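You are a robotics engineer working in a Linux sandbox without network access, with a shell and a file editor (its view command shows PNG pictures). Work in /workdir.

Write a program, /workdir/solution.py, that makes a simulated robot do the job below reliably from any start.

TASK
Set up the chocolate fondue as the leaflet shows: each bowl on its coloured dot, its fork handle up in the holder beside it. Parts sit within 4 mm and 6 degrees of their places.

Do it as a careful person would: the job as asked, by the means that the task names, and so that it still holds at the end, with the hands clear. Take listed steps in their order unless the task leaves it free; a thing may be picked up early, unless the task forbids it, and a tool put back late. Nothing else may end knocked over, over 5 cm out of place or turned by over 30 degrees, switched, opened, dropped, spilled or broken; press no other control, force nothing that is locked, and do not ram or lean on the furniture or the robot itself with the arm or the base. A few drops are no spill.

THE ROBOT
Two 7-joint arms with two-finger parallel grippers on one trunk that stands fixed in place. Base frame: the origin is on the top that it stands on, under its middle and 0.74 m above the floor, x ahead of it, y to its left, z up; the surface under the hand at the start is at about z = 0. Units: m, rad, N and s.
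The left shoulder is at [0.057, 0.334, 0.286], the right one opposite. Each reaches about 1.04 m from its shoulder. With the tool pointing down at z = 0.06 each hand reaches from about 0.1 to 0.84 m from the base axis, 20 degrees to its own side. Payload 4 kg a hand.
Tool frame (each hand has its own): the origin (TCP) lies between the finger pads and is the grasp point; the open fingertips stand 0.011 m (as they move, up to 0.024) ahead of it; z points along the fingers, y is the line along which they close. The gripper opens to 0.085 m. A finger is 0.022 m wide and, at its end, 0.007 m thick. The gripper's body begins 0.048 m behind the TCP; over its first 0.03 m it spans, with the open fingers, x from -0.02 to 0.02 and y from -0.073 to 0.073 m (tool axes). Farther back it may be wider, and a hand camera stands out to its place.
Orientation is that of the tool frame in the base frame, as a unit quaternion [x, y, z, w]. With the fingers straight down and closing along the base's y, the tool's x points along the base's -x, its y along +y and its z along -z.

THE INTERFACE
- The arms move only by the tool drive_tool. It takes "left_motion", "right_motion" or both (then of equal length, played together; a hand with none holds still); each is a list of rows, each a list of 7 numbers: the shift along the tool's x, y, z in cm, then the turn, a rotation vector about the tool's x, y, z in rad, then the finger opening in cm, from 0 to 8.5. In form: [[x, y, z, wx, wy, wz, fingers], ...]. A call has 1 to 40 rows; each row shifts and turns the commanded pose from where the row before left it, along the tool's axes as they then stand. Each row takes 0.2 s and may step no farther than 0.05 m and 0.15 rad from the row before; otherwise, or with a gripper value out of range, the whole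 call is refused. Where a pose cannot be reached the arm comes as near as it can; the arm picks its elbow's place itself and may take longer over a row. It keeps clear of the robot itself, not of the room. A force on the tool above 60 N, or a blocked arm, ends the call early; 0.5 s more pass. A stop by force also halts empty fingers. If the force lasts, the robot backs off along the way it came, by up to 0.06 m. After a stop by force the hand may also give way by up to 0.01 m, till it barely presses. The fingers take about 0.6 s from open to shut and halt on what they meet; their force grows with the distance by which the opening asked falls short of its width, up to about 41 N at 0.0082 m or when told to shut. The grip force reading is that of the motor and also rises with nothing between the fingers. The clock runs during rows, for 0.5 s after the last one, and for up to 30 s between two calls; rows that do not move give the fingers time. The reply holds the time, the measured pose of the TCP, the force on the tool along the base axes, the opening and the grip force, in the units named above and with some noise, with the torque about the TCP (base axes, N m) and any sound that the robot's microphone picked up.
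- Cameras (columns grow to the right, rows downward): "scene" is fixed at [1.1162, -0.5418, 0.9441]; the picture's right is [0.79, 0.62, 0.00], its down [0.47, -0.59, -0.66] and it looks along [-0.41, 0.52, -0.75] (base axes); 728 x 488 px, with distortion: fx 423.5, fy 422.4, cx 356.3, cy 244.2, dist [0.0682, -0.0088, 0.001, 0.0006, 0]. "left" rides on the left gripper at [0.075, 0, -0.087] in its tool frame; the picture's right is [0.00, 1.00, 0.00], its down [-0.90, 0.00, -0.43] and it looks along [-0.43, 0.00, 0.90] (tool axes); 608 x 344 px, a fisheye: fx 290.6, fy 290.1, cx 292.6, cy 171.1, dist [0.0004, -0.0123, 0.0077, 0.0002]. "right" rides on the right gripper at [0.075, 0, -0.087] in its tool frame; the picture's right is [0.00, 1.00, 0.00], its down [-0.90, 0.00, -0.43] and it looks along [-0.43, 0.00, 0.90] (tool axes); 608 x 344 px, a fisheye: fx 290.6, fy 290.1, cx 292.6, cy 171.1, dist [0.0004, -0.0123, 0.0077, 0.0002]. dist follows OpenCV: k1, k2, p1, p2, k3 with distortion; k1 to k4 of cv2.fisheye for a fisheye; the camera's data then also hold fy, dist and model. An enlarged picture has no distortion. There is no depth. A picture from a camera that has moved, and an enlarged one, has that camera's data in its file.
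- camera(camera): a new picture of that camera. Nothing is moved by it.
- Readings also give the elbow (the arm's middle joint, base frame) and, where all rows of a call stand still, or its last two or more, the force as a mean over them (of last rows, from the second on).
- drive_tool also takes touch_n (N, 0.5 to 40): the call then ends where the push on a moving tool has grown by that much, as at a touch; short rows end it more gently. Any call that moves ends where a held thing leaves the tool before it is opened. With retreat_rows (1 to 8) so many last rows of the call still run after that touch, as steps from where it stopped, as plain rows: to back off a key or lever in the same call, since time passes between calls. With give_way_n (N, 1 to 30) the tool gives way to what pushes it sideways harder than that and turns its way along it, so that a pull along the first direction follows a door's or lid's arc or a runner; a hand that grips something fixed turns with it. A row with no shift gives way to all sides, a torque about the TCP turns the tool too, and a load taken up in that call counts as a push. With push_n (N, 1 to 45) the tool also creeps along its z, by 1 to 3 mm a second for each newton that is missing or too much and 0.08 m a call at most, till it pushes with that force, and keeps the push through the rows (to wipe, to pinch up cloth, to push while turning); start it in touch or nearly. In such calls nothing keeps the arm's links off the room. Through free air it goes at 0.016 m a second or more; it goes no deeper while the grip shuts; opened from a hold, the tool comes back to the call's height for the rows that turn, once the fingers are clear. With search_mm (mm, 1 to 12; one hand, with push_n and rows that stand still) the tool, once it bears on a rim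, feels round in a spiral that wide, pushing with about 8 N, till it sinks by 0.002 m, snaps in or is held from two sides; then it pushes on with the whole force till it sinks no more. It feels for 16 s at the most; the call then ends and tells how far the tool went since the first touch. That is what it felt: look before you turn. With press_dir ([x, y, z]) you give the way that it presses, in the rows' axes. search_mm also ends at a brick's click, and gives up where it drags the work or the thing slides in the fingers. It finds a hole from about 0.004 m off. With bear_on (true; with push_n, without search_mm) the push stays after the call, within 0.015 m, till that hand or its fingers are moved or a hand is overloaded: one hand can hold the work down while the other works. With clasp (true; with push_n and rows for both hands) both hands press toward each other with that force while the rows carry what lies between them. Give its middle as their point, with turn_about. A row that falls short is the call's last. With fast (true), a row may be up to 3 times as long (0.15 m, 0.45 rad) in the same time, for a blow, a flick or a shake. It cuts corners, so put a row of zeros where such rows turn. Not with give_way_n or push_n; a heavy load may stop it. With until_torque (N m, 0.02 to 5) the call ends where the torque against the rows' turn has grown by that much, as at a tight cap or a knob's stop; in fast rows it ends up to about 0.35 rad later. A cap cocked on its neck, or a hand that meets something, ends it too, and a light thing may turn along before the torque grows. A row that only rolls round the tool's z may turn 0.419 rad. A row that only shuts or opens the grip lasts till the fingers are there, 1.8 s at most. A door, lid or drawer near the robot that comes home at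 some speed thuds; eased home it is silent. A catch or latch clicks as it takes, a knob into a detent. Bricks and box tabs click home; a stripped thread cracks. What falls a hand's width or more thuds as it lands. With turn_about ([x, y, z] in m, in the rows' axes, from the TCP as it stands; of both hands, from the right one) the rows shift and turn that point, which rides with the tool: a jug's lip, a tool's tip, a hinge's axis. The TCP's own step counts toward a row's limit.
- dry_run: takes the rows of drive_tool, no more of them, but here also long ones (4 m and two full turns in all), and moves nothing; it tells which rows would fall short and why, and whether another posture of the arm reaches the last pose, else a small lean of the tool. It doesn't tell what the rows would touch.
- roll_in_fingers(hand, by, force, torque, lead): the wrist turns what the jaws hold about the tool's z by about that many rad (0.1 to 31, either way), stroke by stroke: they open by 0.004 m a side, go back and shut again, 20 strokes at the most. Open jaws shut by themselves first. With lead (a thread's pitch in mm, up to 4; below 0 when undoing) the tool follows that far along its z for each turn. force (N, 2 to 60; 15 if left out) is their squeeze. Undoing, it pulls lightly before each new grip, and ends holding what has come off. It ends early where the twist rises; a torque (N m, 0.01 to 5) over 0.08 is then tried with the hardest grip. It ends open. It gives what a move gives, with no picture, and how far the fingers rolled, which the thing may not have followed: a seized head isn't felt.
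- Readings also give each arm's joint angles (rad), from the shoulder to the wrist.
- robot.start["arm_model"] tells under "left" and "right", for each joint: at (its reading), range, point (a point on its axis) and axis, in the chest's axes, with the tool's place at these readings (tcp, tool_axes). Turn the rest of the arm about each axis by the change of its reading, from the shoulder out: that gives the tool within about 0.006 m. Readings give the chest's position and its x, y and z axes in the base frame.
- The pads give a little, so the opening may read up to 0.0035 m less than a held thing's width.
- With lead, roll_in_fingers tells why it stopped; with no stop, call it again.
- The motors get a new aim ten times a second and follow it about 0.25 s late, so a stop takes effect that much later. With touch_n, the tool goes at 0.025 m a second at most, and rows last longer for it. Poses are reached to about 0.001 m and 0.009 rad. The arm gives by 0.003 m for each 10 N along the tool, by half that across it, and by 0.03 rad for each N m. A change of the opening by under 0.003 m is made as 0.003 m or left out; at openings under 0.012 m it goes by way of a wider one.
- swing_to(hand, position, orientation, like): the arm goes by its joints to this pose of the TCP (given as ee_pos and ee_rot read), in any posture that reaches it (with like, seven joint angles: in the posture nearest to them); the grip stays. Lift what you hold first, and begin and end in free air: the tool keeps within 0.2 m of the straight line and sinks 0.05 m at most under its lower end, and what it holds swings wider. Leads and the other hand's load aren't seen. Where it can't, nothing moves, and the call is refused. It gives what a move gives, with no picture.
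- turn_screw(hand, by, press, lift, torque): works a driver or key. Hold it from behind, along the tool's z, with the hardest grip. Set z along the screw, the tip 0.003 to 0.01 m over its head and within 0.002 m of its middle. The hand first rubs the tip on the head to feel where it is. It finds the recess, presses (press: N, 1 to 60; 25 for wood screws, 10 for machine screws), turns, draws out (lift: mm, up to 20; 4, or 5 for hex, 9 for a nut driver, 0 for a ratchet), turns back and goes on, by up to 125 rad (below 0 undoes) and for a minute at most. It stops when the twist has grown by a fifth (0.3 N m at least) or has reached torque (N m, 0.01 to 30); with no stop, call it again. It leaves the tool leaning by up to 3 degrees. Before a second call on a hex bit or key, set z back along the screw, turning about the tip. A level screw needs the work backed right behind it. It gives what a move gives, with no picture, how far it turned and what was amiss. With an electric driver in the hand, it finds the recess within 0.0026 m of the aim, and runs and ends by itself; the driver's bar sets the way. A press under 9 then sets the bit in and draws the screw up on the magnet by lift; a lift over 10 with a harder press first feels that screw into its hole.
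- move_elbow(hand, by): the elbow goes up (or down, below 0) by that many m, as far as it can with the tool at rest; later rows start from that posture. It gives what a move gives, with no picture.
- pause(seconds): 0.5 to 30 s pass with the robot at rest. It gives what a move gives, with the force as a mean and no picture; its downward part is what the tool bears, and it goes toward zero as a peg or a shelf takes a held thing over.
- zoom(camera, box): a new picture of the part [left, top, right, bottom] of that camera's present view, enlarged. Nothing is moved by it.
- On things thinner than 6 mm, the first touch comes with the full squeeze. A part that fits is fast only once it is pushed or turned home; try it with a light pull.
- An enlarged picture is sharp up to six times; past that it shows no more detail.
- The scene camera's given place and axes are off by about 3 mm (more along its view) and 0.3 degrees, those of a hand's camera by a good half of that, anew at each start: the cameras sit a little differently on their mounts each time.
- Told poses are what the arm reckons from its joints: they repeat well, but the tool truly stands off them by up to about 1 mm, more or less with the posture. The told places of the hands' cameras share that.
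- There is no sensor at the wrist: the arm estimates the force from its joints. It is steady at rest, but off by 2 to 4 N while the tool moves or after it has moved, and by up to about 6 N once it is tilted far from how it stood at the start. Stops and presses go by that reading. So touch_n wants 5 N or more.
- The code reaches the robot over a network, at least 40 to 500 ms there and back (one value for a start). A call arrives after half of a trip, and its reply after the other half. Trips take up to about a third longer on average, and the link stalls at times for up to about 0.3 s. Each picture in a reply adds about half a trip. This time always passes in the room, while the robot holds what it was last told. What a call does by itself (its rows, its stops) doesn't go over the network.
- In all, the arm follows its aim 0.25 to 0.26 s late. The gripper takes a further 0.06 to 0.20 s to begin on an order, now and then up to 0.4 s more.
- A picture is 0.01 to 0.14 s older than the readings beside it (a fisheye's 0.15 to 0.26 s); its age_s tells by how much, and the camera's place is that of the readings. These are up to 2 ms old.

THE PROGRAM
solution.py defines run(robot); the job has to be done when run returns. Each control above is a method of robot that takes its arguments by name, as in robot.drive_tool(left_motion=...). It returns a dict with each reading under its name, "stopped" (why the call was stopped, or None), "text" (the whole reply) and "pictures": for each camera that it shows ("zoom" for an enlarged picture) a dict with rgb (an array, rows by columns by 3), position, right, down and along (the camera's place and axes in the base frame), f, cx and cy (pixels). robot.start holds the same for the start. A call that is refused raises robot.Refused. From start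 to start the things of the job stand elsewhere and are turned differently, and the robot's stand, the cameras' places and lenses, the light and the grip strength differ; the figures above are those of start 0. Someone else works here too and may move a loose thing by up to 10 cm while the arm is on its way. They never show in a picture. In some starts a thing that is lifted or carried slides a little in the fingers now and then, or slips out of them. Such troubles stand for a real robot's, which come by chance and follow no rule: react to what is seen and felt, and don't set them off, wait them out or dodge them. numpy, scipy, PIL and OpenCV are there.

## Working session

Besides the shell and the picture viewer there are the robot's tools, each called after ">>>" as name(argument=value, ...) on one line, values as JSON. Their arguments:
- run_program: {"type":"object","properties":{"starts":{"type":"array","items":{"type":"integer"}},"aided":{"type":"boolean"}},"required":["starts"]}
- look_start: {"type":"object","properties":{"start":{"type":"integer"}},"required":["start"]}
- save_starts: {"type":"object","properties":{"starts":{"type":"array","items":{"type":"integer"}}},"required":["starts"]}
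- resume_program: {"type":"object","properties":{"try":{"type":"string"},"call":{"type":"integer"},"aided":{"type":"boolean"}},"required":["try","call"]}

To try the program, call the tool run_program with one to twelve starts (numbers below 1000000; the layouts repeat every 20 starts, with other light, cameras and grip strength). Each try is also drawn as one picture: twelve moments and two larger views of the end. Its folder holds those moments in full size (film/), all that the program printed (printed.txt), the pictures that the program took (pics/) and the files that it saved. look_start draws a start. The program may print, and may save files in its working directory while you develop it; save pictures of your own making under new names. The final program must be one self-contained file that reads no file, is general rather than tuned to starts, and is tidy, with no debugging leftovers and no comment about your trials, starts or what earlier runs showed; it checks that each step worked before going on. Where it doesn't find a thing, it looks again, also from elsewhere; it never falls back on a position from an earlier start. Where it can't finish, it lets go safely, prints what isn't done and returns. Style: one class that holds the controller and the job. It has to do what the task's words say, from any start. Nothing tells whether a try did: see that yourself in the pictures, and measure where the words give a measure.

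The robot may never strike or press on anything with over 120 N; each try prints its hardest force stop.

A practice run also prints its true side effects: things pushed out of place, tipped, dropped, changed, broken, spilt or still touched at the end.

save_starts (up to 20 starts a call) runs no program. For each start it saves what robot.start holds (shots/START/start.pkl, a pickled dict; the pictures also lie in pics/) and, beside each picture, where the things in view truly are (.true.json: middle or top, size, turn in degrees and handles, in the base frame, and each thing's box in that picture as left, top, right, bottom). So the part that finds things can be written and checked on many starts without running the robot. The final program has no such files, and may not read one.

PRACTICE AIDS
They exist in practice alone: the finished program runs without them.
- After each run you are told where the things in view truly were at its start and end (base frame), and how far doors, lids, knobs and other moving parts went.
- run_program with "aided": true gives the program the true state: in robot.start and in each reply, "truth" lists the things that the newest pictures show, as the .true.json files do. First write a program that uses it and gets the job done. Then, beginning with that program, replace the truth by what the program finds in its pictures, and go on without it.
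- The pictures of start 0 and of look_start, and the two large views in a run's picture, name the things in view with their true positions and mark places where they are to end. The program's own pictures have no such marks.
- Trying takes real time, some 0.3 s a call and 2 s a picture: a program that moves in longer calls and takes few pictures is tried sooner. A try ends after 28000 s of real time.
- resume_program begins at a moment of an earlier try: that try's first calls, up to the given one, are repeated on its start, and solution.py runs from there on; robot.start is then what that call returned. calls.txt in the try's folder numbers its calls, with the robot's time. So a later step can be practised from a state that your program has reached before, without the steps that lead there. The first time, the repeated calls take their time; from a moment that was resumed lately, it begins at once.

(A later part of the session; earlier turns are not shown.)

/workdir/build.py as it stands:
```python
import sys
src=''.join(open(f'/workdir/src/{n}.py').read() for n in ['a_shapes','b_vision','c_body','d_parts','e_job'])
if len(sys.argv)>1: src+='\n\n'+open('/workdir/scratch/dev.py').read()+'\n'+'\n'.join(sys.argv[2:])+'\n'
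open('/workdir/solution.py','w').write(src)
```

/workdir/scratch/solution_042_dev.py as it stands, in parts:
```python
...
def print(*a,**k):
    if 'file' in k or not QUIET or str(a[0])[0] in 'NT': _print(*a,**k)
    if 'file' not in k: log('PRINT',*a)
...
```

```bash
cd /workdir && sed -n 420,700p src/e_job.py
```

```text
            if score:
                doubtful[score] = self.pose[name]
        if not doubtful:
            raise RuntimeError(f"the {name} is nowhere to be seen")
        self.pose[name] = doubtful[max(doubtful)]

    def calibrate(self, hand):
        """Find how a camera sits on its mount, from pictures of the board with the hand turned three ways."""
        board, views, finds = self.pose["board"], [], []
        outward = board[:3, 3] - self.arm[hand]["points"][1]
        turns = np.array([-1.7, 0, 1.7]) * (-1 if self.angles[hand][6] > 0 else 1)
        for turn, height in zip(turns + np.arctan2(outward[1], outward[0]) + np.pi, (0.13, 0.24, 0.13)):
            self.travel(hand, [self.raised(hand, rigid(board[:3, 3]) @ about(2, turn) @ DOWN, height)])
            views.append(self.picture(hand, board[:3, 3], 0.2))
            finds.append(self.measure("board", views[-1:], board, [0.005, 0.005, 0.004, 0.005, 0.005, 0.02]))
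        if not all(map(is_seen, finds)):
            raise RuntimeError("the board is not where it was")
        board, fix = fit_mount(views, [find["pose"] for find in finds])
        self.mount[hand] = self.mount[hand] @ fix
        self.move_board(board)

    def locate(self, name, views, guess, spread, wide, pivot=None):
        """Fit a thing within a spread of a guess; or within a wide one, if it fits clearly better there."""
        near = self.measure(name, views, guess, spread, pivot)
        far = self.measure(name, views, guess, wide, pivot) if near["edge"] < 0.75 else near
        if far["score"] > near["score"] + 0.06:
            return self.measure(name, views, far["pose"], spread, pivot)
        return near

    def measure_board(self, views):
        """Bring the board's pose up to date, as far as it shows, or look for it. Tells whether it has stayed put."""
        before, spread = self.pose["board"], np.array([0.002, 0.002, 0.001, 0.002, 0.002, 0.008])
        find = self.measure("board", views, before, spread)
        if find["shown"] > 0.1 and find["edge"] < 1.3 * min(find["shown"], 0.3):
            self.find("board")
        elif find["shown"] > 0.2:
            self.move_board(find["pose"])
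        return apart(before, self.pose["board"])[0] < 0.004

    def line_up(self, name, views):
        """Correct the camera's pose in pictures of a fork by where each of them shows the holder."""
        board, holder = self.pose["board"], holder_shape(PARTS[name]["place"][:2, 3] / MM)
        for view in views:
            find = self.measure("board", [view], board, [0.001, 0.001, 0, 0.012, 0.012, 0], view["pose"], holder)
            if find["edge"] > 0.5:
                view["pose"] = board @ invert(find["pose"]) @ view["pose"]

    def still_there(self, name, view):
        """Whether a picture shows a thing where it is thought to be, or None if it can't tell.

        A lying leg is judged by its outline alone, since the ground may be as dark as it is.
        """
        shape, pose = SHAPES[name], self.pose[name]
        find = self.measure(name, [view], pose, leeway(shape, pose, 0.002, 0.001, 0.006, 0.025))
        if is_seen(dict(find, paint=1) if shape is LEG and pose[2, 2] < 0.7 else find):
            self.pose[name] = find["pose"]
            return True
        return None if find["shown"] < 0.6 else False

    # ------------------------------------------------------------ picking

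    def place_of(self, name):
        """The poses in which a part is in its place."""
        return self.pose["board"] @ PARTS[name]["place"] @ PARTS[name]["turns"]

    def crowding(self, hand, name, moves):
        """A cost for each series of tool poses that has the fingers around a part, both open and shut."""
        cost = self.awkwardness(hand, moves).max(-1)
        in_reach = np.isfinite(cost)
        gap, shut = (self.clearance(hand, moves[in_reach], PARTS[name][key], name).min(-1) for key in ("opening", "width"))
        free = (gap > -1.5 * MM) & (shut > -2.5 * MM)
        cost[in_reach] += np.where(free, 3 * np.exp(-gap / 0.003) + np.exp(-gap / 0.015), np.inf)
        return cost

    def placing_moves(self, name, places):
        """The tool poses that belong to putting a part in at some tool poses, from the one above it on."""
        moves = [along(2, up) @ places for up in (PARTS[name]["depth"] + SAG + 0.008, 0.02, 0)]
        if name in FORKS:
            leaning, behind, _ = fork_moves(places, self.place_of(name)[0, :3, 3])
            return np.stack([*moves, leaning, drawn_back(leaning), behind], -3)
        return np.stack([*moves, drawn_back(places)], -3)

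    def placing_costs(self, hand, name, styles):
        """The moves that put a part in its place and their costs, by the part's turn and the grip's style."""
        moves = self.placing_moves(name, self.place_of(name)[:, None] @ PARTS[name]["grips"])
        cost = np.full(moves.shape[:2], np.inf)
        cost[:, styles] = self.crowding(hand, name, moves[:, styles])
        return moves, cost

    def picking_costs(self, hand, name, pose):
        """The same for taking a part from a pose."""
        part = PARTS[name]
        picks = pose @ part["turns"][:, None] @ part["grips"]
        moves = np.stack([picks @ along(2, -HOVER), picks @ along(2, -0.02), picks, along(2, LIFT) @ picks], -3)
        askew = abs(picks[..., 2, 1])
        cost = np.where((askew < 0.55) & (picks[..., 2, 2] < -0.55), part["costs"] + 15 * askew, np.inf)
        usable = np.isfinite(cost)
        cost[usable] += self.crowding(hand, name, moves[usable])
        usable = np.isfinite(cost)
        cost[usable] += np.where(self.clearance(hand, moves[usable, 0], FULL_OPENING) > 0.004, 0, np.inf)
        return moves, cost

    def plan_pick(self, hand, name, room, most):
        """A grip on a part and the way to it, or None.

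        The part can be put in its place from that grip at no more than the given cost, if one is given.
        """
        moves, cost = self.picking_costs(hand, name, self.pose[name])
        usable = np.isfinite(cost)
        if not usable.any():
            return None
        cost[usable] += self.effort(hand, moves[usable, 0])
        cost += 2 * self.grips_tried.get((hand, name), 0)
        if most:
            places, place_cost = self.placing_costs(hand, name, np.isfinite(cost).any(0))
            place_cost[place_cost > most] = np.inf
            cost += place_cost.min(0)
        for turn, style in zip(*np.unravel_index(cheapest(cost, 12), cost.shape)):
            if not most or any(self.can_go_on(hand, angles, end, room)
                               for end in places[cheapest(place_cost[:, style], 8), style]
                               for angles in postures(self.arm[hand], end[0])):
                way = self.route(hand, moves[turn, style], room, 1.0 if room == ROOM else np.inf)
                if way:
                    return turn, style, way
        return None

    def look_around(self, hand, names, point):
        """Look near a point for parts that seem to be gone, and for their tray. Tells which haven't moved after all."""
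        before = {name: middle_of(SHAPES[name], pose) for name, pose in self.pose.items()}
        trays = [tray for tray, *_ in KITS.values() if tray in before and length(before[tray] - point) < 0.17]
        self.missed.update(names)
        views = self.survey(hand, point * [1, 1, 0] + [0, 0, 0.02])
        found = [name for name in trays + names if self.spot(name, views, point)]
        return {name for name in found if length(middle_of(SHAPES[name], self.pose[name]) - before[name]) < 0.004}

    def reach_for(self, name):
        """Bring a hand over a part and see that it is there. Gives the hand and the grip."""
        confirmed = set()
        for _ in range(4):
            if name in self.missed or name not in self.pose:
                self.find(name)
            first = self.nearer_hand(middle_of(SHAPES[name], self.pose[name]))
            hands = sorted((first, OTHER[first]), key=lambda hand: np.sum(self.grips_tried.get((hand, name), 0)) // 2)
            demands = (ROOM, 3.5), (ROOM, np.inf), (ROOM / 3, np.inf), (ROOM / 3, None)
            for (room, most), hand in itertools.product(demands, hands):
                self.park(OTHER[hand])
                self.raise_elbow(hand)
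                plan = self.plan_pick(hand, name, room, most)
                if plan:
                    break
            else:
                self.missed.add(name)
                raise RuntimeError(f"there is no room to grip the {name}")
            turn, style, way = plan
            self.go(hand, way)
            self.set_fingers(hand, FULL_OPENING)
            middle = middle_of(SHAPES[name], self.pose[name])
            view = self.picture(hand, middle, 0.12)
            near = [other for other in PARTS if other in self.pose and other not in self.done | self.missed
                    and length(middle_of(SHAPES[other], self.pose[other]) - middle) < 0.12]
            seen = {other: self.still_there(other, view) for other in near} | dict.fromkeys(confirmed, True)
            gone = [other for other in near if seen[other] is False or other == name and not seen[other]]
            if not gone:
                self.grips_tried.setdefault((hand, name), np.zeros(len(PARTS[name]["grips"])))[style] += 1
                return hand, PARTS[name]["turns"][turn] @ PARTS[name]["grips"][style]
            confirmed = self.look_around(hand, gone, middle)
        raise RuntimeError(f"the {name} doesn't stay where it was seen")

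    def take(self, name):
        """Close a hand on a part. Tells which hand."""
        part = PARTS[name]
        hand, held_at = self.reach_for(name)
        goal = self.pose[name] @ held_at
        self.set_fingers(hand, part["opening"])
        blocked = self.straight(hand, goal @ along(2, -0.03)) or any(
            self.straight(hand, goal @ along(2, -back), 0.004, touch_n=9) for back in (0.012, 0))
        if not blocked or apart(self.tool[hand], goal)[0] < 0.002:
            self.set_fingers(hand, part["squeeze"])
        if abs(self.width[hand] - part["width"]) > 0.004:
            self.missed.add(name)
            raise RuntimeError(f"the fingers didn't close on the {name}")
        self.grasp[name] = invert(goal) @ self.pose.pop(name)
        self.held[hand] = name
        return hand

    def rise(self, hand, height):
        self.straight(hand, along(2, height) @ self.tool[hand], 0.012)

    # ------------------------------------------------------------ placing

    def watch(self, hand, name, points, views):
        """Add a close picture of some points of a part, from a new side."""
        tall = name in FORKS or name == self.held[OTHER[hand]]
        self.go_and_look(hand, points, 0.27 if tall else 0.2, views, name, tall)
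        views.append(self.picture(hand, points.mean(0), 0.12 if tall else 0.1))

    def measure_held(self, hand, name, mouth, from_outside):
        """See how the part sits in the fingers, and the board below it. Tells whether both were there.

        The hand's own camera doesn't see a fork's foot, and can't tell a leg's slide from its lean.
        """
        shape, pose, views = SHAPES[name], self.held_pose(hand), []
        foot = apply(invert(self.mount[hand]), self.grasp[name][None, :3, 3])[0]
        from_outside = from_outside or foot[1] > 0.25 * foot[2]
        if from_outside:
            height = min(shape["high"][2], 0.1) / MM
            points = np.vstack([apply(pose, rod(0, height, 5) * MM), [mouth] * 2, mouth - [0, 0, 0.01]])
            for _ in range(2):
                self.watch(OTHER[hand], name, points, views)
            spread = np.array([0.003, 0.002, 0.002, 0.03, 0.04, 0.015])
        else:
            views.append(self.picture(hand, pose[:3, 3], 0.07 + shape["high"][0]))
            droop = 0.04 if name in ("ring", "pot") else 0.012
            spread = np.array([0.002, 0.0007, 0.002, droop, 0.03, droop])
        stayed = self.measure_board(views)
        if name in FORKS:
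            self.line_up(name, views)
        wide = np.maximum(2 * spread, [0.01, 0, 0.012, 0, 0.15, 0])
        find = self.locate(name, views, pose, spread, wide, self.tool[hand] @ along(2, 0.015))
        seen = find["edge"] > 0.52 and (from_outside or shape is not LEG or apart(pose, find["pose"])[0] < 0.003)
        if seen:
            self.grasp[name] = invert(self.tool[hand]) @ find["pose"]
        return stayed and seen

    def carry(self, hand, name):
        """Bring the part over its place. Tells by which of its turns it goes in."""
        moves = self.placing_moves(name, self.place_of(name) @ invert(self.grasp[name]))
        order = cheapest(self.crowding(hand, name, moves) + self.effort(hand, moves[:, 0]), 8)
        return order[self.travel(hand, moves[order])]

    def lower(self, hand, goal, heights, force):
        """Go down to some heights over a tool pose, one after the other, until something is touched."""
        return any(self.straight(hand, along(2, height) @ goal, 0.003, touch_n=force) for height in heights)

    def put(self, hand, name):
        """Bring the held part into its place."""
        depth, unseen, failures, turn = PARTS[name]["depth"], 0, 0, self.carry(hand, name)
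        for _ in range(9):
            expected = self.place_of(name)[turn] @ invert(self.grasp[name])
            mouth = self.place_of(name)[turn][:3, 3] + [0, 0, depth]
            if not self.measure_held(hand, name, mouth, (unseen + failures // 2) % 2):
                unseen += 1
                turn = self.carry(hand, name)
                continue
            goal = self.place_of(name)[turn] @ invert(self.grasp[name])
            distance, angle = apart(expected, goal)
            if distance > 0.008 or angle > 0.1:
                turn = self.carry(hand, name)
                continue
            last = 0.008 if name in FORKS else -0.009
            self.lower(hand, goal, [depth + 0.014, depth + 0.008, depth + 0.004, last], min(8 + 2 * failures, 12))
            if self.tool[hand][2, 3] < goal[2, 3] + (0.016 if name in FORKS else min(0.45 * depth, 0.004)):
                return goal
            failures += 1
            self.rise(hand, goal[2, 3] + depth + SAG - self.tool[hand][2, 3])
        raise RuntimeError(f"the {name} doesn't go into its place")

    def stand_fork(self, hand, name, goal):
        """Let a fork go so that it leans toward the hand; a level hand then eases it upright with shut fingertips."""
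        leaning, behind, upright = fork_moves(goal, (goal @ self.grasp[name])[:3, 3])
        self.straight(hand, along(2, 0.004) @ leaning, 0.003)
        self.lower(hand, leaning, [-0.008], 8)
        self.let_go(hand)
        if goal[2, 2] < -0.4:
            return
        self.straight(hand, behind, 0.01)
        self.set_fingers(hand, 0)
        self.straight(hand, upright, 0.003)
        self.pose[name] = self.place_of(name)[0]
        self.straight(hand, drawn_back(upright), 0.01)

    def right_fork(self, name):
        """Ease a fork that leans in its holder upright with the inside of a finger. Tells which hand.

        A fork that has fallen back is eased farther the next time, and one that has gone too far less far.
        """
        pose, place, ways = self.pose[name], self.place_of(name)[0, :3, 3], self.easings[name]
        handle, play = pose[:3, 3] + pose[:3, 2] * [0.16, 0.16, 0], 9 * MM
        way = heading(place - handle)
        ways.append(way)
        shift = (0.7 + 19 * length(pose[:2, 2]) + 0.5 * sum(a @ b for a, b in zip(ways, ways[1:]))) * MM
```

```bash
cd /workdir && sed -n 700,920p src/e_job.py; cat src/d_parts.py
```

```text
        shift = (0.7 + 19 * length(pose[:2, 2]) + 0.5 * sum(a @ b for a, b in zip(ways, ways[1:]))) * MM
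        bearing = np.arctan2(way[1], way[0]) + np.pi / 2
        grips = np.array([grip(160, 12, tilt, 0, bearing, flip) for tilt in np.arange(-4, 5) * 0.3 for flip in (0, np.pi)])
        around, eased, free = rigid([handle, place + (shift + play) * way, place + shift * way])[:, None] @ grips
        moves = np.stack([around @ along(2, -0.045), around, eased, free], 1)
        first = self.nearer_hand(place)
        for hand in (first, OTHER[first]):
            self.park(OTHER[hand])
            order = cheapest(self.crowding(hand, name, moves) + self.effort(hand, moves[:, 0]), 8)
            if len(order):
                break
        choice = order[self.travel(hand, moves[order])]
        self.set_fingers(hand, FULL_OPENING)
        if not self.measure_board([self.picture(hand, place + [0, 0, 0.03], 0.13)]):
            raise RuntimeError("the board is not where it was")
        _, around, eased, free = rigid(self.place_of(name)[0, :3, 3] - place) @ moves[choice]
        self.set_fingers(hand, 0.012 + 2 * play)
        if self.straight(hand, around, 0.005, touch_n=7):
            raise RuntimeError(f"the fingers don't go around the {name}")
        self.straight(hand, eased, 0.003)
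        self.straight(hand, free, 0.003)
        self.pose[name] = self.place_of(name)[0]
        self.straight(hand, self.tool[hand] @ along(2, -0.045), 0.01)
        return hand

    def let_go(self, hand):
        """Open the fingers as far as what is between them needs, and draw them back."""
        name, opening = self.held[hand], min(max(self.opening[hand], self.width[hand] + 0.006), FULL_OPENING)
        if name:
            self.pose[name], self.held[hand] = self.held_pose(hand), None
            opening = PARTS[name]["opening"] + 0.012 * (self.tool[hand][2, 2] > -0.5)
        self.set_fingers(hand, opening)
        self.straight(hand, drawn_back(self.tool[hand]), 0.012)

    def misfit(self, name):
        """How far the middle of a part is from its place, and by how much it leans."""
        off = invert(self.place_of(name)) @ self.pose[name]
        off = off[np.argmin(length(turn_of(off)))]
        middle = np.array([0, 0, SHAPES[name]["high"][2] / 2])
        shift = apply(off, middle[None])[0] - middle
        return length(shift * [1, 1, 0.4 if name in FORKS else 1]), np.arccos(min(off[2, 2], 1))

    def is_placed(self, name):
        distance, lean = self.misfit(name)
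        if name in FORKS:
            ease = np.clip((len(self.easings[name]) - 2) / 8, 0, 1)
            return lean < 0.025 + 0.025 * ease and distance < 0.0032 + 0.0008 * ease
        return lean < 0.07 and distance < 0.0035

    def locate_standing(self, name, views, pose):
        """Fit a part that is thought to stand in its place; a fork may lean any way in its holder."""
        shape = SHAPES[name]
        if name in FORKS:
            poses = self.place_of(name)[0] @ fork_leans()
            pose = poses[np.argmax(sum(rate(shape, views, poses, 0.002)[:2]))]
        spread, wide = leeway(shape, pose, 0.002, 0.002, 0.03, 0.03), leeway(shape, pose, 0.007, 0.004, 0.12, 0.3)
        return self.locate(name, views, pose, spread, wide, pose @ along(2, PARTS[name]["depth"]))

    def check(self, hand, name):
        """Look from two or three sides whether a part stands in its place."""
        views = []
        for count in (1, 2, 3):
            self.watch(hand, name, apply(self.pose[name], SHAPES[name]["edges"][::8, :3]), views)
            if count == 1:
                continue
            self.measure_board(views)
            if name in FORKS:
                self.line_up(name, views)
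            find = self.locate_standing(name, views, self.pose[name])
            if is_seen(find):
                self.pose[name] = find["pose"]
                if self.is_placed(name):
                    return
        if not is_seen(find):
            self.missed.add(name)
        raise RuntimeError(f"the {name} doesn't stand in its place")

    # ------------------------------------------------------------ the job

    def stopovers(self, hand):
        """Tool poses that set the held part on a free spot of the table or a tray: upright, or else on its side."""
        name = self.held[hand]
        grasp, balls = self.grasp[name], PARTS[name]["balls"]
        upright = wrap(np.pi - np.arctan2(grasp[0, 2], grasp[2, 2]))
        most = 0 if name in FORKS else 0.55 if SHAPES[name] is LEG else 0.95
        lean = upright if abs(upright) < most else upright - np.sign(upright) * np.pi / 2
        tool = DOWN @ about(1, lean)
        centres, fingers = apply(tool @ grasp, balls[:, :3]), hand_balls(PARTS[name]["width"])
        height = max(*(balls[:, 3] - centres[:, 2]), *(fingers[:, 3] - apply(tool, fingers[:, :3])[:, 2]))
        tool = rigid([*-centres[:, :2].mean(0), height]) @ tool
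        spots = np.array([[x, y, 0.005] for x in np.linspace(-0.22, 0.14, 7) for y in np.linspace(-0.39, 0.39, 14)])
        tools = (self.row @ rigid(spots)[:, None] @ about(2, full_turn(8)) @ tool).reshape(-1, 4, 4)
        centres = apply(along(2, 0.023) @ tools @ grasp, balls[:, :3])
        gap = (gaps(self.keep_out[1:] + self.solids(hand), centres) - balls[:, 3]).min(-1)
        free = (gap > 0.02) & (apply(invert(self.row), centres)[..., 0].max(-1) < 0.17)
        tools, gap = tools[free], gap[free]
        cost = self.crowding(hand, name, np.stack([along(2, LIFT) @ tools, tools], 1)) + self.effort(hand, tools) - 20 * gap
        return tools[cheapest(cost, 30)]

    def set_down(self, hand):
        """Put the held part on the table, to be taken anew with a better grip; with no way there, straight down."""
        name = self.held[hand]
        self.withdraw(OTHER[hand])
        goals, every = self.stopovers(hand), np.ones(len(PARTS[name]["grips"]), bool)
        placing = self.placing_costs(hand, name, every)[1].min(0)
        cost = [(self.picking_costs(hand, name, goal @ self.grasp[name])[1] + placing).min() for goal in goals]
        goals = goals[cheapest(np.minimum(cost, 30) + 0.05 * np.arange(len(goals)), 8)]
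        self.seek_way(hand, np.stack([along(2, LIFT) @ goals, goals], 1))
        self.lower(hand, self.tool[hand], [-self.tool[hand][2, 3]], 8)
        self.let_go(hand)
        self.missed.add(name)

    def recover(self):
        """Put down what is held, and draw the hands out of the work."""
        for hand in HANDS:
            if self.held[hand]:
                self.set_down(hand)
            elif self.clearance(hand, self.tool[hand][None])[0] < 0.004:
                self.let_go(hand)

    def attempt(self, what, step, times):
        """Try a step until it works. Tells whether it did."""
        for _ in range(times):
            try:
                self.recover()
                step()
                return True
            except (RuntimeError, self.robot.Refused) as trouble:
                print(f"{what}: {trouble}")
        return False

    def map_room(self):
        """Find the board and the leaflet behind it, and with them the room that the arms may use."""
        self.find("board")
        if "leaflet" in self.pose:
            return
        board = self.pose["board"]
        away = board[:3, 0] * np.sign(board[:3, 0] @ board[:3, 3])
        self.row = rigid([*board[:2, 3], 0], [0, 0, np.arctan2(away[1], away[0])])
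        backdrop, foot = self.row @ along(0, -0.1) @ LEAFLET_REST, self.row @ along(0, -0.16)
        self.keep_out = [(TABLE, np.eye(4)), (TABLE_ENDS, self.row), (BACKDROP, backdrop)]
        first = self.nearer_hand(board[:3, 3])
        for hand in (first, OTHER[first]):
            self.park(OTHER[hand])
            views = self.survey(hand, (backdrop @ rigid([0.07, 0, 0.005]))[:3, 3])
            find = self.measure("leaflet", views, foot @ LEAFLET_REST, [0.025, 0.08, 0.002, 0.003, 0.005, 0.12], foot)
            if is_seen(find) and find["edge"] > 0.7:
                self.pose["leaflet"] = find["pose"]
                self.keep_out.pop()
                return

    def get_ready(self):
        self.map_room()
        for hand in HANDS:
            self.park(OTHER[hand])
            self.raise_elbow(hand)
            self.calibrate(hand)
            point = apply(self.row, np.array([[0.07, 0.33 * SIDE[hand], 0.02]]))[0]
            views = self.survey(hand, point)
            for name in KITS[hand]:
                self.spot(name, views, point, astray=False)

    def install(self, name):
        """Bring a part to its place, unless it seems to be there already, and check it."""
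        if name in self.missed or name not in self.pose:
            self.find(name)
        if self.is_placed(name):
            hand = self.nearer_hand(self.pose[name][:3, 3])
            self.park(OTHER[hand])
        elif name in FORKS and apart(self.place_of(name)[0], self.pose[name])[0] < 0.008:
            hand = self.right_fork(name)
        else:
            hand = self.take(name)
            self.rise(hand, LIFT)
            goal = self.put(hand, name)
            if name in FORKS:
                self.stand_fork(hand, name, goal)
                hand = OTHER[hand]
            else:
                self.let_go(hand)
        self.check(hand, name)
        self.done.add(name)

    def install_all(self):
        """Install the parts in their order. The forks begin on the right, as the hand reaches in from the left."""
        forks = sorted(FORKS, key=lambda name: self.place_of(name)[0, :3, 3] @ self.row[:3, :3] @ [-0.1, 1, 0])
        for name in [name for name in PARTS if name not in FORKS] + forks:
            if name not in self.done and self.done.issuperset(PARTS[name]["needs"]):
                self.attempt(name, lambda: self.install(name), 10 if name in FORKS else 7)

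    def review(self):
        """Look over the board once more, and count as undone what may have left its place since."""
        self.park("left")
        views = self.survey("right", self.pose["board"][:3, 3] + [0, 0, 0.06], 0.38)
        self.measure_board(views)
        for name in self.done.intersection(list(PARTS)[5:]):
            find = self.locate_standing(name, views, self.pose[name])
            distance = length(middle_of(SHAPES[name], find["pose"]) - middle_of(SHAPES[name], self.pose[name]))
            if find["shown"] > 0.5 and (not is_seen(find) or distance > 0.003):
                self.done.remove(name)

    def work(self):
        if self.attempt("getting ready", self.get_ready, 3):
            self.install_all()
            for _ in range(2):
                if self.attempt("looking it over", self.review, 2) and self.done == set(PARTS):
                    break
                self.install_all()
        for hand in HANDS:
            self.attempt(f"clearing the {hand} hand", lambda: self.park(hand), 3)
        undone = [name for name in PARTS if name not in self.done]
        print("Not done: " + ", ".join(undone) if undone else "The fondue is set up.")


def run(robot):
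    Fondue(robot).work()


# ---------------------------------------------------------------- the parts and their places

def grip(height, ahead, lean=0.0, offset=0.0, bearing=0.0, flip=0.0):
    """A tool pose in a part's axes; the pads touch at a height and offset, so many mm ahead of the TCP."""
    touch = about(2, bearing) @ rigid([0, offset * MM, height * MM]) @ about(2, flip)
    return touch @ DOWN @ about(1, lean) @ along(2, -ahead * MM)


def lying_grip(height, past, lean, width, **more):
    """A grip on a lying part, with the fingertips so many mm below its axis."""
    slant = abs(np.pi / 2 - abs(lean))
    return grip(height, fingertip(width * MM) / MM - (past - 11 * np.sin(slant)) / np.cos(slant), lean, **more)


def make_part(shape, place, depth, width, opening, grips, squeeze=0, turns=24, needs=()):
    """A part with its place on the board, how deep it goes in there, and its grips, each with a cost."""
    return dict(shape=shape, place=rigid(np.multiply(place, MM)), depth=depth * MM, width=width * MM,
                opening=opening * MM, squeeze=squeeze * MM, turns=about(2, full_turn(turns)), needs=needs,
                grips=np.array([pose for pose, _ in grips]), costs=np.array([cost for _, cost in grips]),
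                balls=tube_balls(shape["tubes"]))


def make_parts():
    """The parts in the leaflet's order."""
    slants, flips = (-1.5, -1.15, -0.8, 0.8, 1.15, 1.5), (0, np.pi)
    parts = {"tealight": make_part(
        TEALIGHT, (0, 0, BOARD_TOP), 6, 37.5, 52, squeeze=32, grips=[(grip(12, 18.5), 0)]
        + [(grip(12, 20, lean), 1) for lean in (-0.17, 0.17)] + [(lying_grip(13, 4, lean, 38), 4) for lean in slants])}
    legs = ["leg 1", "leg 2", "leg 3"]
    for name, at in zip(legs, SOCKETS):
        parts[name] = make_part(
            LEG, (*at, BOARD_TOP), 16, 12, 21, grips=[(grip(62, 11, lean), 3 * abs(lean)) for lean in (0, -0.17, 0.17, -0.35)]
            + [(lying_grip(height, past, lean, 12), cost + abs(lean - 0.8) + (height > 70))
               for height in (73, 66, 59, 52, 45, 38, 29, 20, 11, 3) for past, cost in ((4, 4), (1.5, 5.5)) for lean in slants])
    parts["ring"] = make_part(
        RING, (0, 0, 93), 12, 7.3, 26, turns=3, needs=legs, grips=[
            (grip(5, 20.5, lean, 44.6, np.radians(bearing - 90), flip), 6 * abs(lean) + abs(bearing) / 50)
            for bearing in (-22.5, -7.5, 7.5, 22.5) for flip in flips for lean in (0, -0.1, 0.1)])
    parts["pot"] = make_part(
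        POT, (0, 0, 74), 28, 9, 28, needs=["ring"],
        grips=[(grip(50, 12, lean, 44, 0, flip), 8 * abs(lean)) for flip in flips for lean in (0, -0.17, 0.17)]
        + [(lying_grip(54, 10, lean, 9, offset=44, flip=flip), 4) for lean in slants for flip in flips])
    for colour, at in DOTS.items():
        parts[colour + " bowl"] = make_part(
            bowl_shape(colour), (*at, BOARD_TOP), 5, 56, 68, squeeze=49,
            grips=[(grip(24, 9, lean), 2 * abs(lean)) for lean in (0, -0.17, 0.17, -0.35)]
            + [(lying_grip(24, 9, lean, 56), 4) for lean in slants])
    for colour, at in HOLDERS.items():
        parts[colour + " fork"] = make_part(
            fork_shape(colour), (*at, BOARD_TOP), 45, 11.7, 18, turns=48,
            grips=[(lying_grip(min(height, 168 - 22 * slant), past, np.pi / 2 - slant, 12),
                    cost + 2 * abs(slant - 0.07) + 3 * (abs(slant) > 0.2))
                   for height, past, cost in ((161, 5.5, 0), (140, 5.5, 0.5), (120, 5.5, 1), (140, 2.5, 4))
                   for slant in (-0.7, -0.3, -0.12, 0, 0.12, 0.3, 0.5, 0.85)]
            + [(grip(152, 14, lean), 3.7) for lean in (-0.2, 0.75)])
    return parts


PARTS = make_parts()
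FORKS = [colour + " fork" for colour in HOLDERS]
SHAPES = {"board": BOARD, "leaflet": LEAFLET, "pot tray": POT_TRAY, "fork tray": FORK_TRAY,
          **{name: part["shape"] for name, part in PARTS.items()}}
KITS = {"right": ["pot tray", *list(PARTS)[:6]], "left": ["fork tray", *list(PARTS)[6:]]}

# A fork has play in its holder. Left alone, it leans by 7 degrees toward a flat side of its head, with its
# foot against the opposite wall. Eased over to that wall, it stays upright. It can also lean edgewise, by less.
FORK_FACING = -0.26      # the flat side's heading, from that of the fingers that took the fork from its rests
FORK_LEANING = 17 * MM   # how far the handle stands from the holder's axis when it leans
FORK_UPRIGHT = 3.2 * MM  # and how far to the other side it is eased


def fork_leans():
    """A fork's poses in its holder, from its place; the less deep it is caught, the more it can lean."""
    ticks = np.linspace(-0.8, 0.8, 41)
    x, y, depths = np.reshape(np.meshgrid(ticks, ticks, [12, 23, 34, 45]), (3, -1))
    poses = rigid([0, 0, 45 * MM], np.c_[x, y, 0 * x]) @ along(2, -depths * MM)
    return poses[depths * np.hypot(x, y) < 9]


def fork_moves(goals, foot):
    """From tool poses that hold a fork upright: where it is let go leaning, and where the push begins and ends."""
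    ahead = heading(goals[..., :3, 2])
    leaning = rigid(foot + 1.5 * MM * ahead, 0.087 * np.cross(ahead, [0, 0, 1])) @ rigid(-foot) @ goals
    square = rigid(foot, [0, 0, FORK_FACING]) @ rigid(-foot) @ goals
    square[..., 2, 3] = foot[2] + 155 * MM
    facing = heading(square[..., :3, 2])
    return leaning, *(rigid((shift - 11 * MM) * facing) @ square for shift in (-FORK_LEANING - 7 * MM, FORK_UPRIGHT))


# Room that is kept free. The trays and the board stand in a row; its axes are the board's, with x away from the robot.
# Other people's things lie at the table's ends. All of the room behind the board is shunned until the leaflet is seen.
TALLEST = 272
TABLE = make_solid(boxes=[(0, 0, -200, 2000, 2000, 200)])
TABLE_ENDS = make_solid(boxes=[box for side in (-1, 1) for box in (
    (0, side * 850, 0, 600, 300, 70), (-340, side * 830, 0, 260, 300, TALLEST))])
BACKDROP = make_solid(boxes=[(-0.57 * back, 0, -20 - back, 155, 330, 20) for back in (0, 40, 80)])
POLE = make_solid([(0, 0, 0, 25, 0, 1000), (0, 0, 0, 70, 0, 140)])
```

```bash
cd /workdir && python3 build.py && python3 -m pyflakes solution.py 2>&1 | head; python3 -c "import ast;ast.parse(open('solution.py').read());print('ok')"; wc solution.py; cp solution.py scratch/solution_043.py; cat scratch/score.py
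```

```text
python3.13: No module named pyflakes
ok
 1784 11819 93202 solution.py
"""lines: start  bx by yaw  then red,green,yellow,blue: bowl x y fork x y (mm)"""
import sys,numpy as np
D=np.array([(40,-112),(76,-70),(-40,-112),(-76,-70),(-40,112),(-76,70),(40,112),(76,70)])@[1,1j]
for l in sys.stdin:
    a=list(map(float,l.split()))
    if not a: continue
    p=np.reshape(a[4:],(-1,2))@[1,1j]-complex(*a[1:3]); y=np.radians(a[3]-90)
    fit=np.angle((p[::2]*D[::2].conj()).sum()*np.exp(-1j*y)); 
    e=abs(p-D*np.exp(1j*y)); e2=abs(p-D*np.exp(1j*(y+np.clip(fit,-.0087,.0087))))
    print(int(a[0]),'bowls',e2[::2].round(1),'forks',e[1::2].round(1),'with yaw from bowls',e2[1::2].round(1))
```

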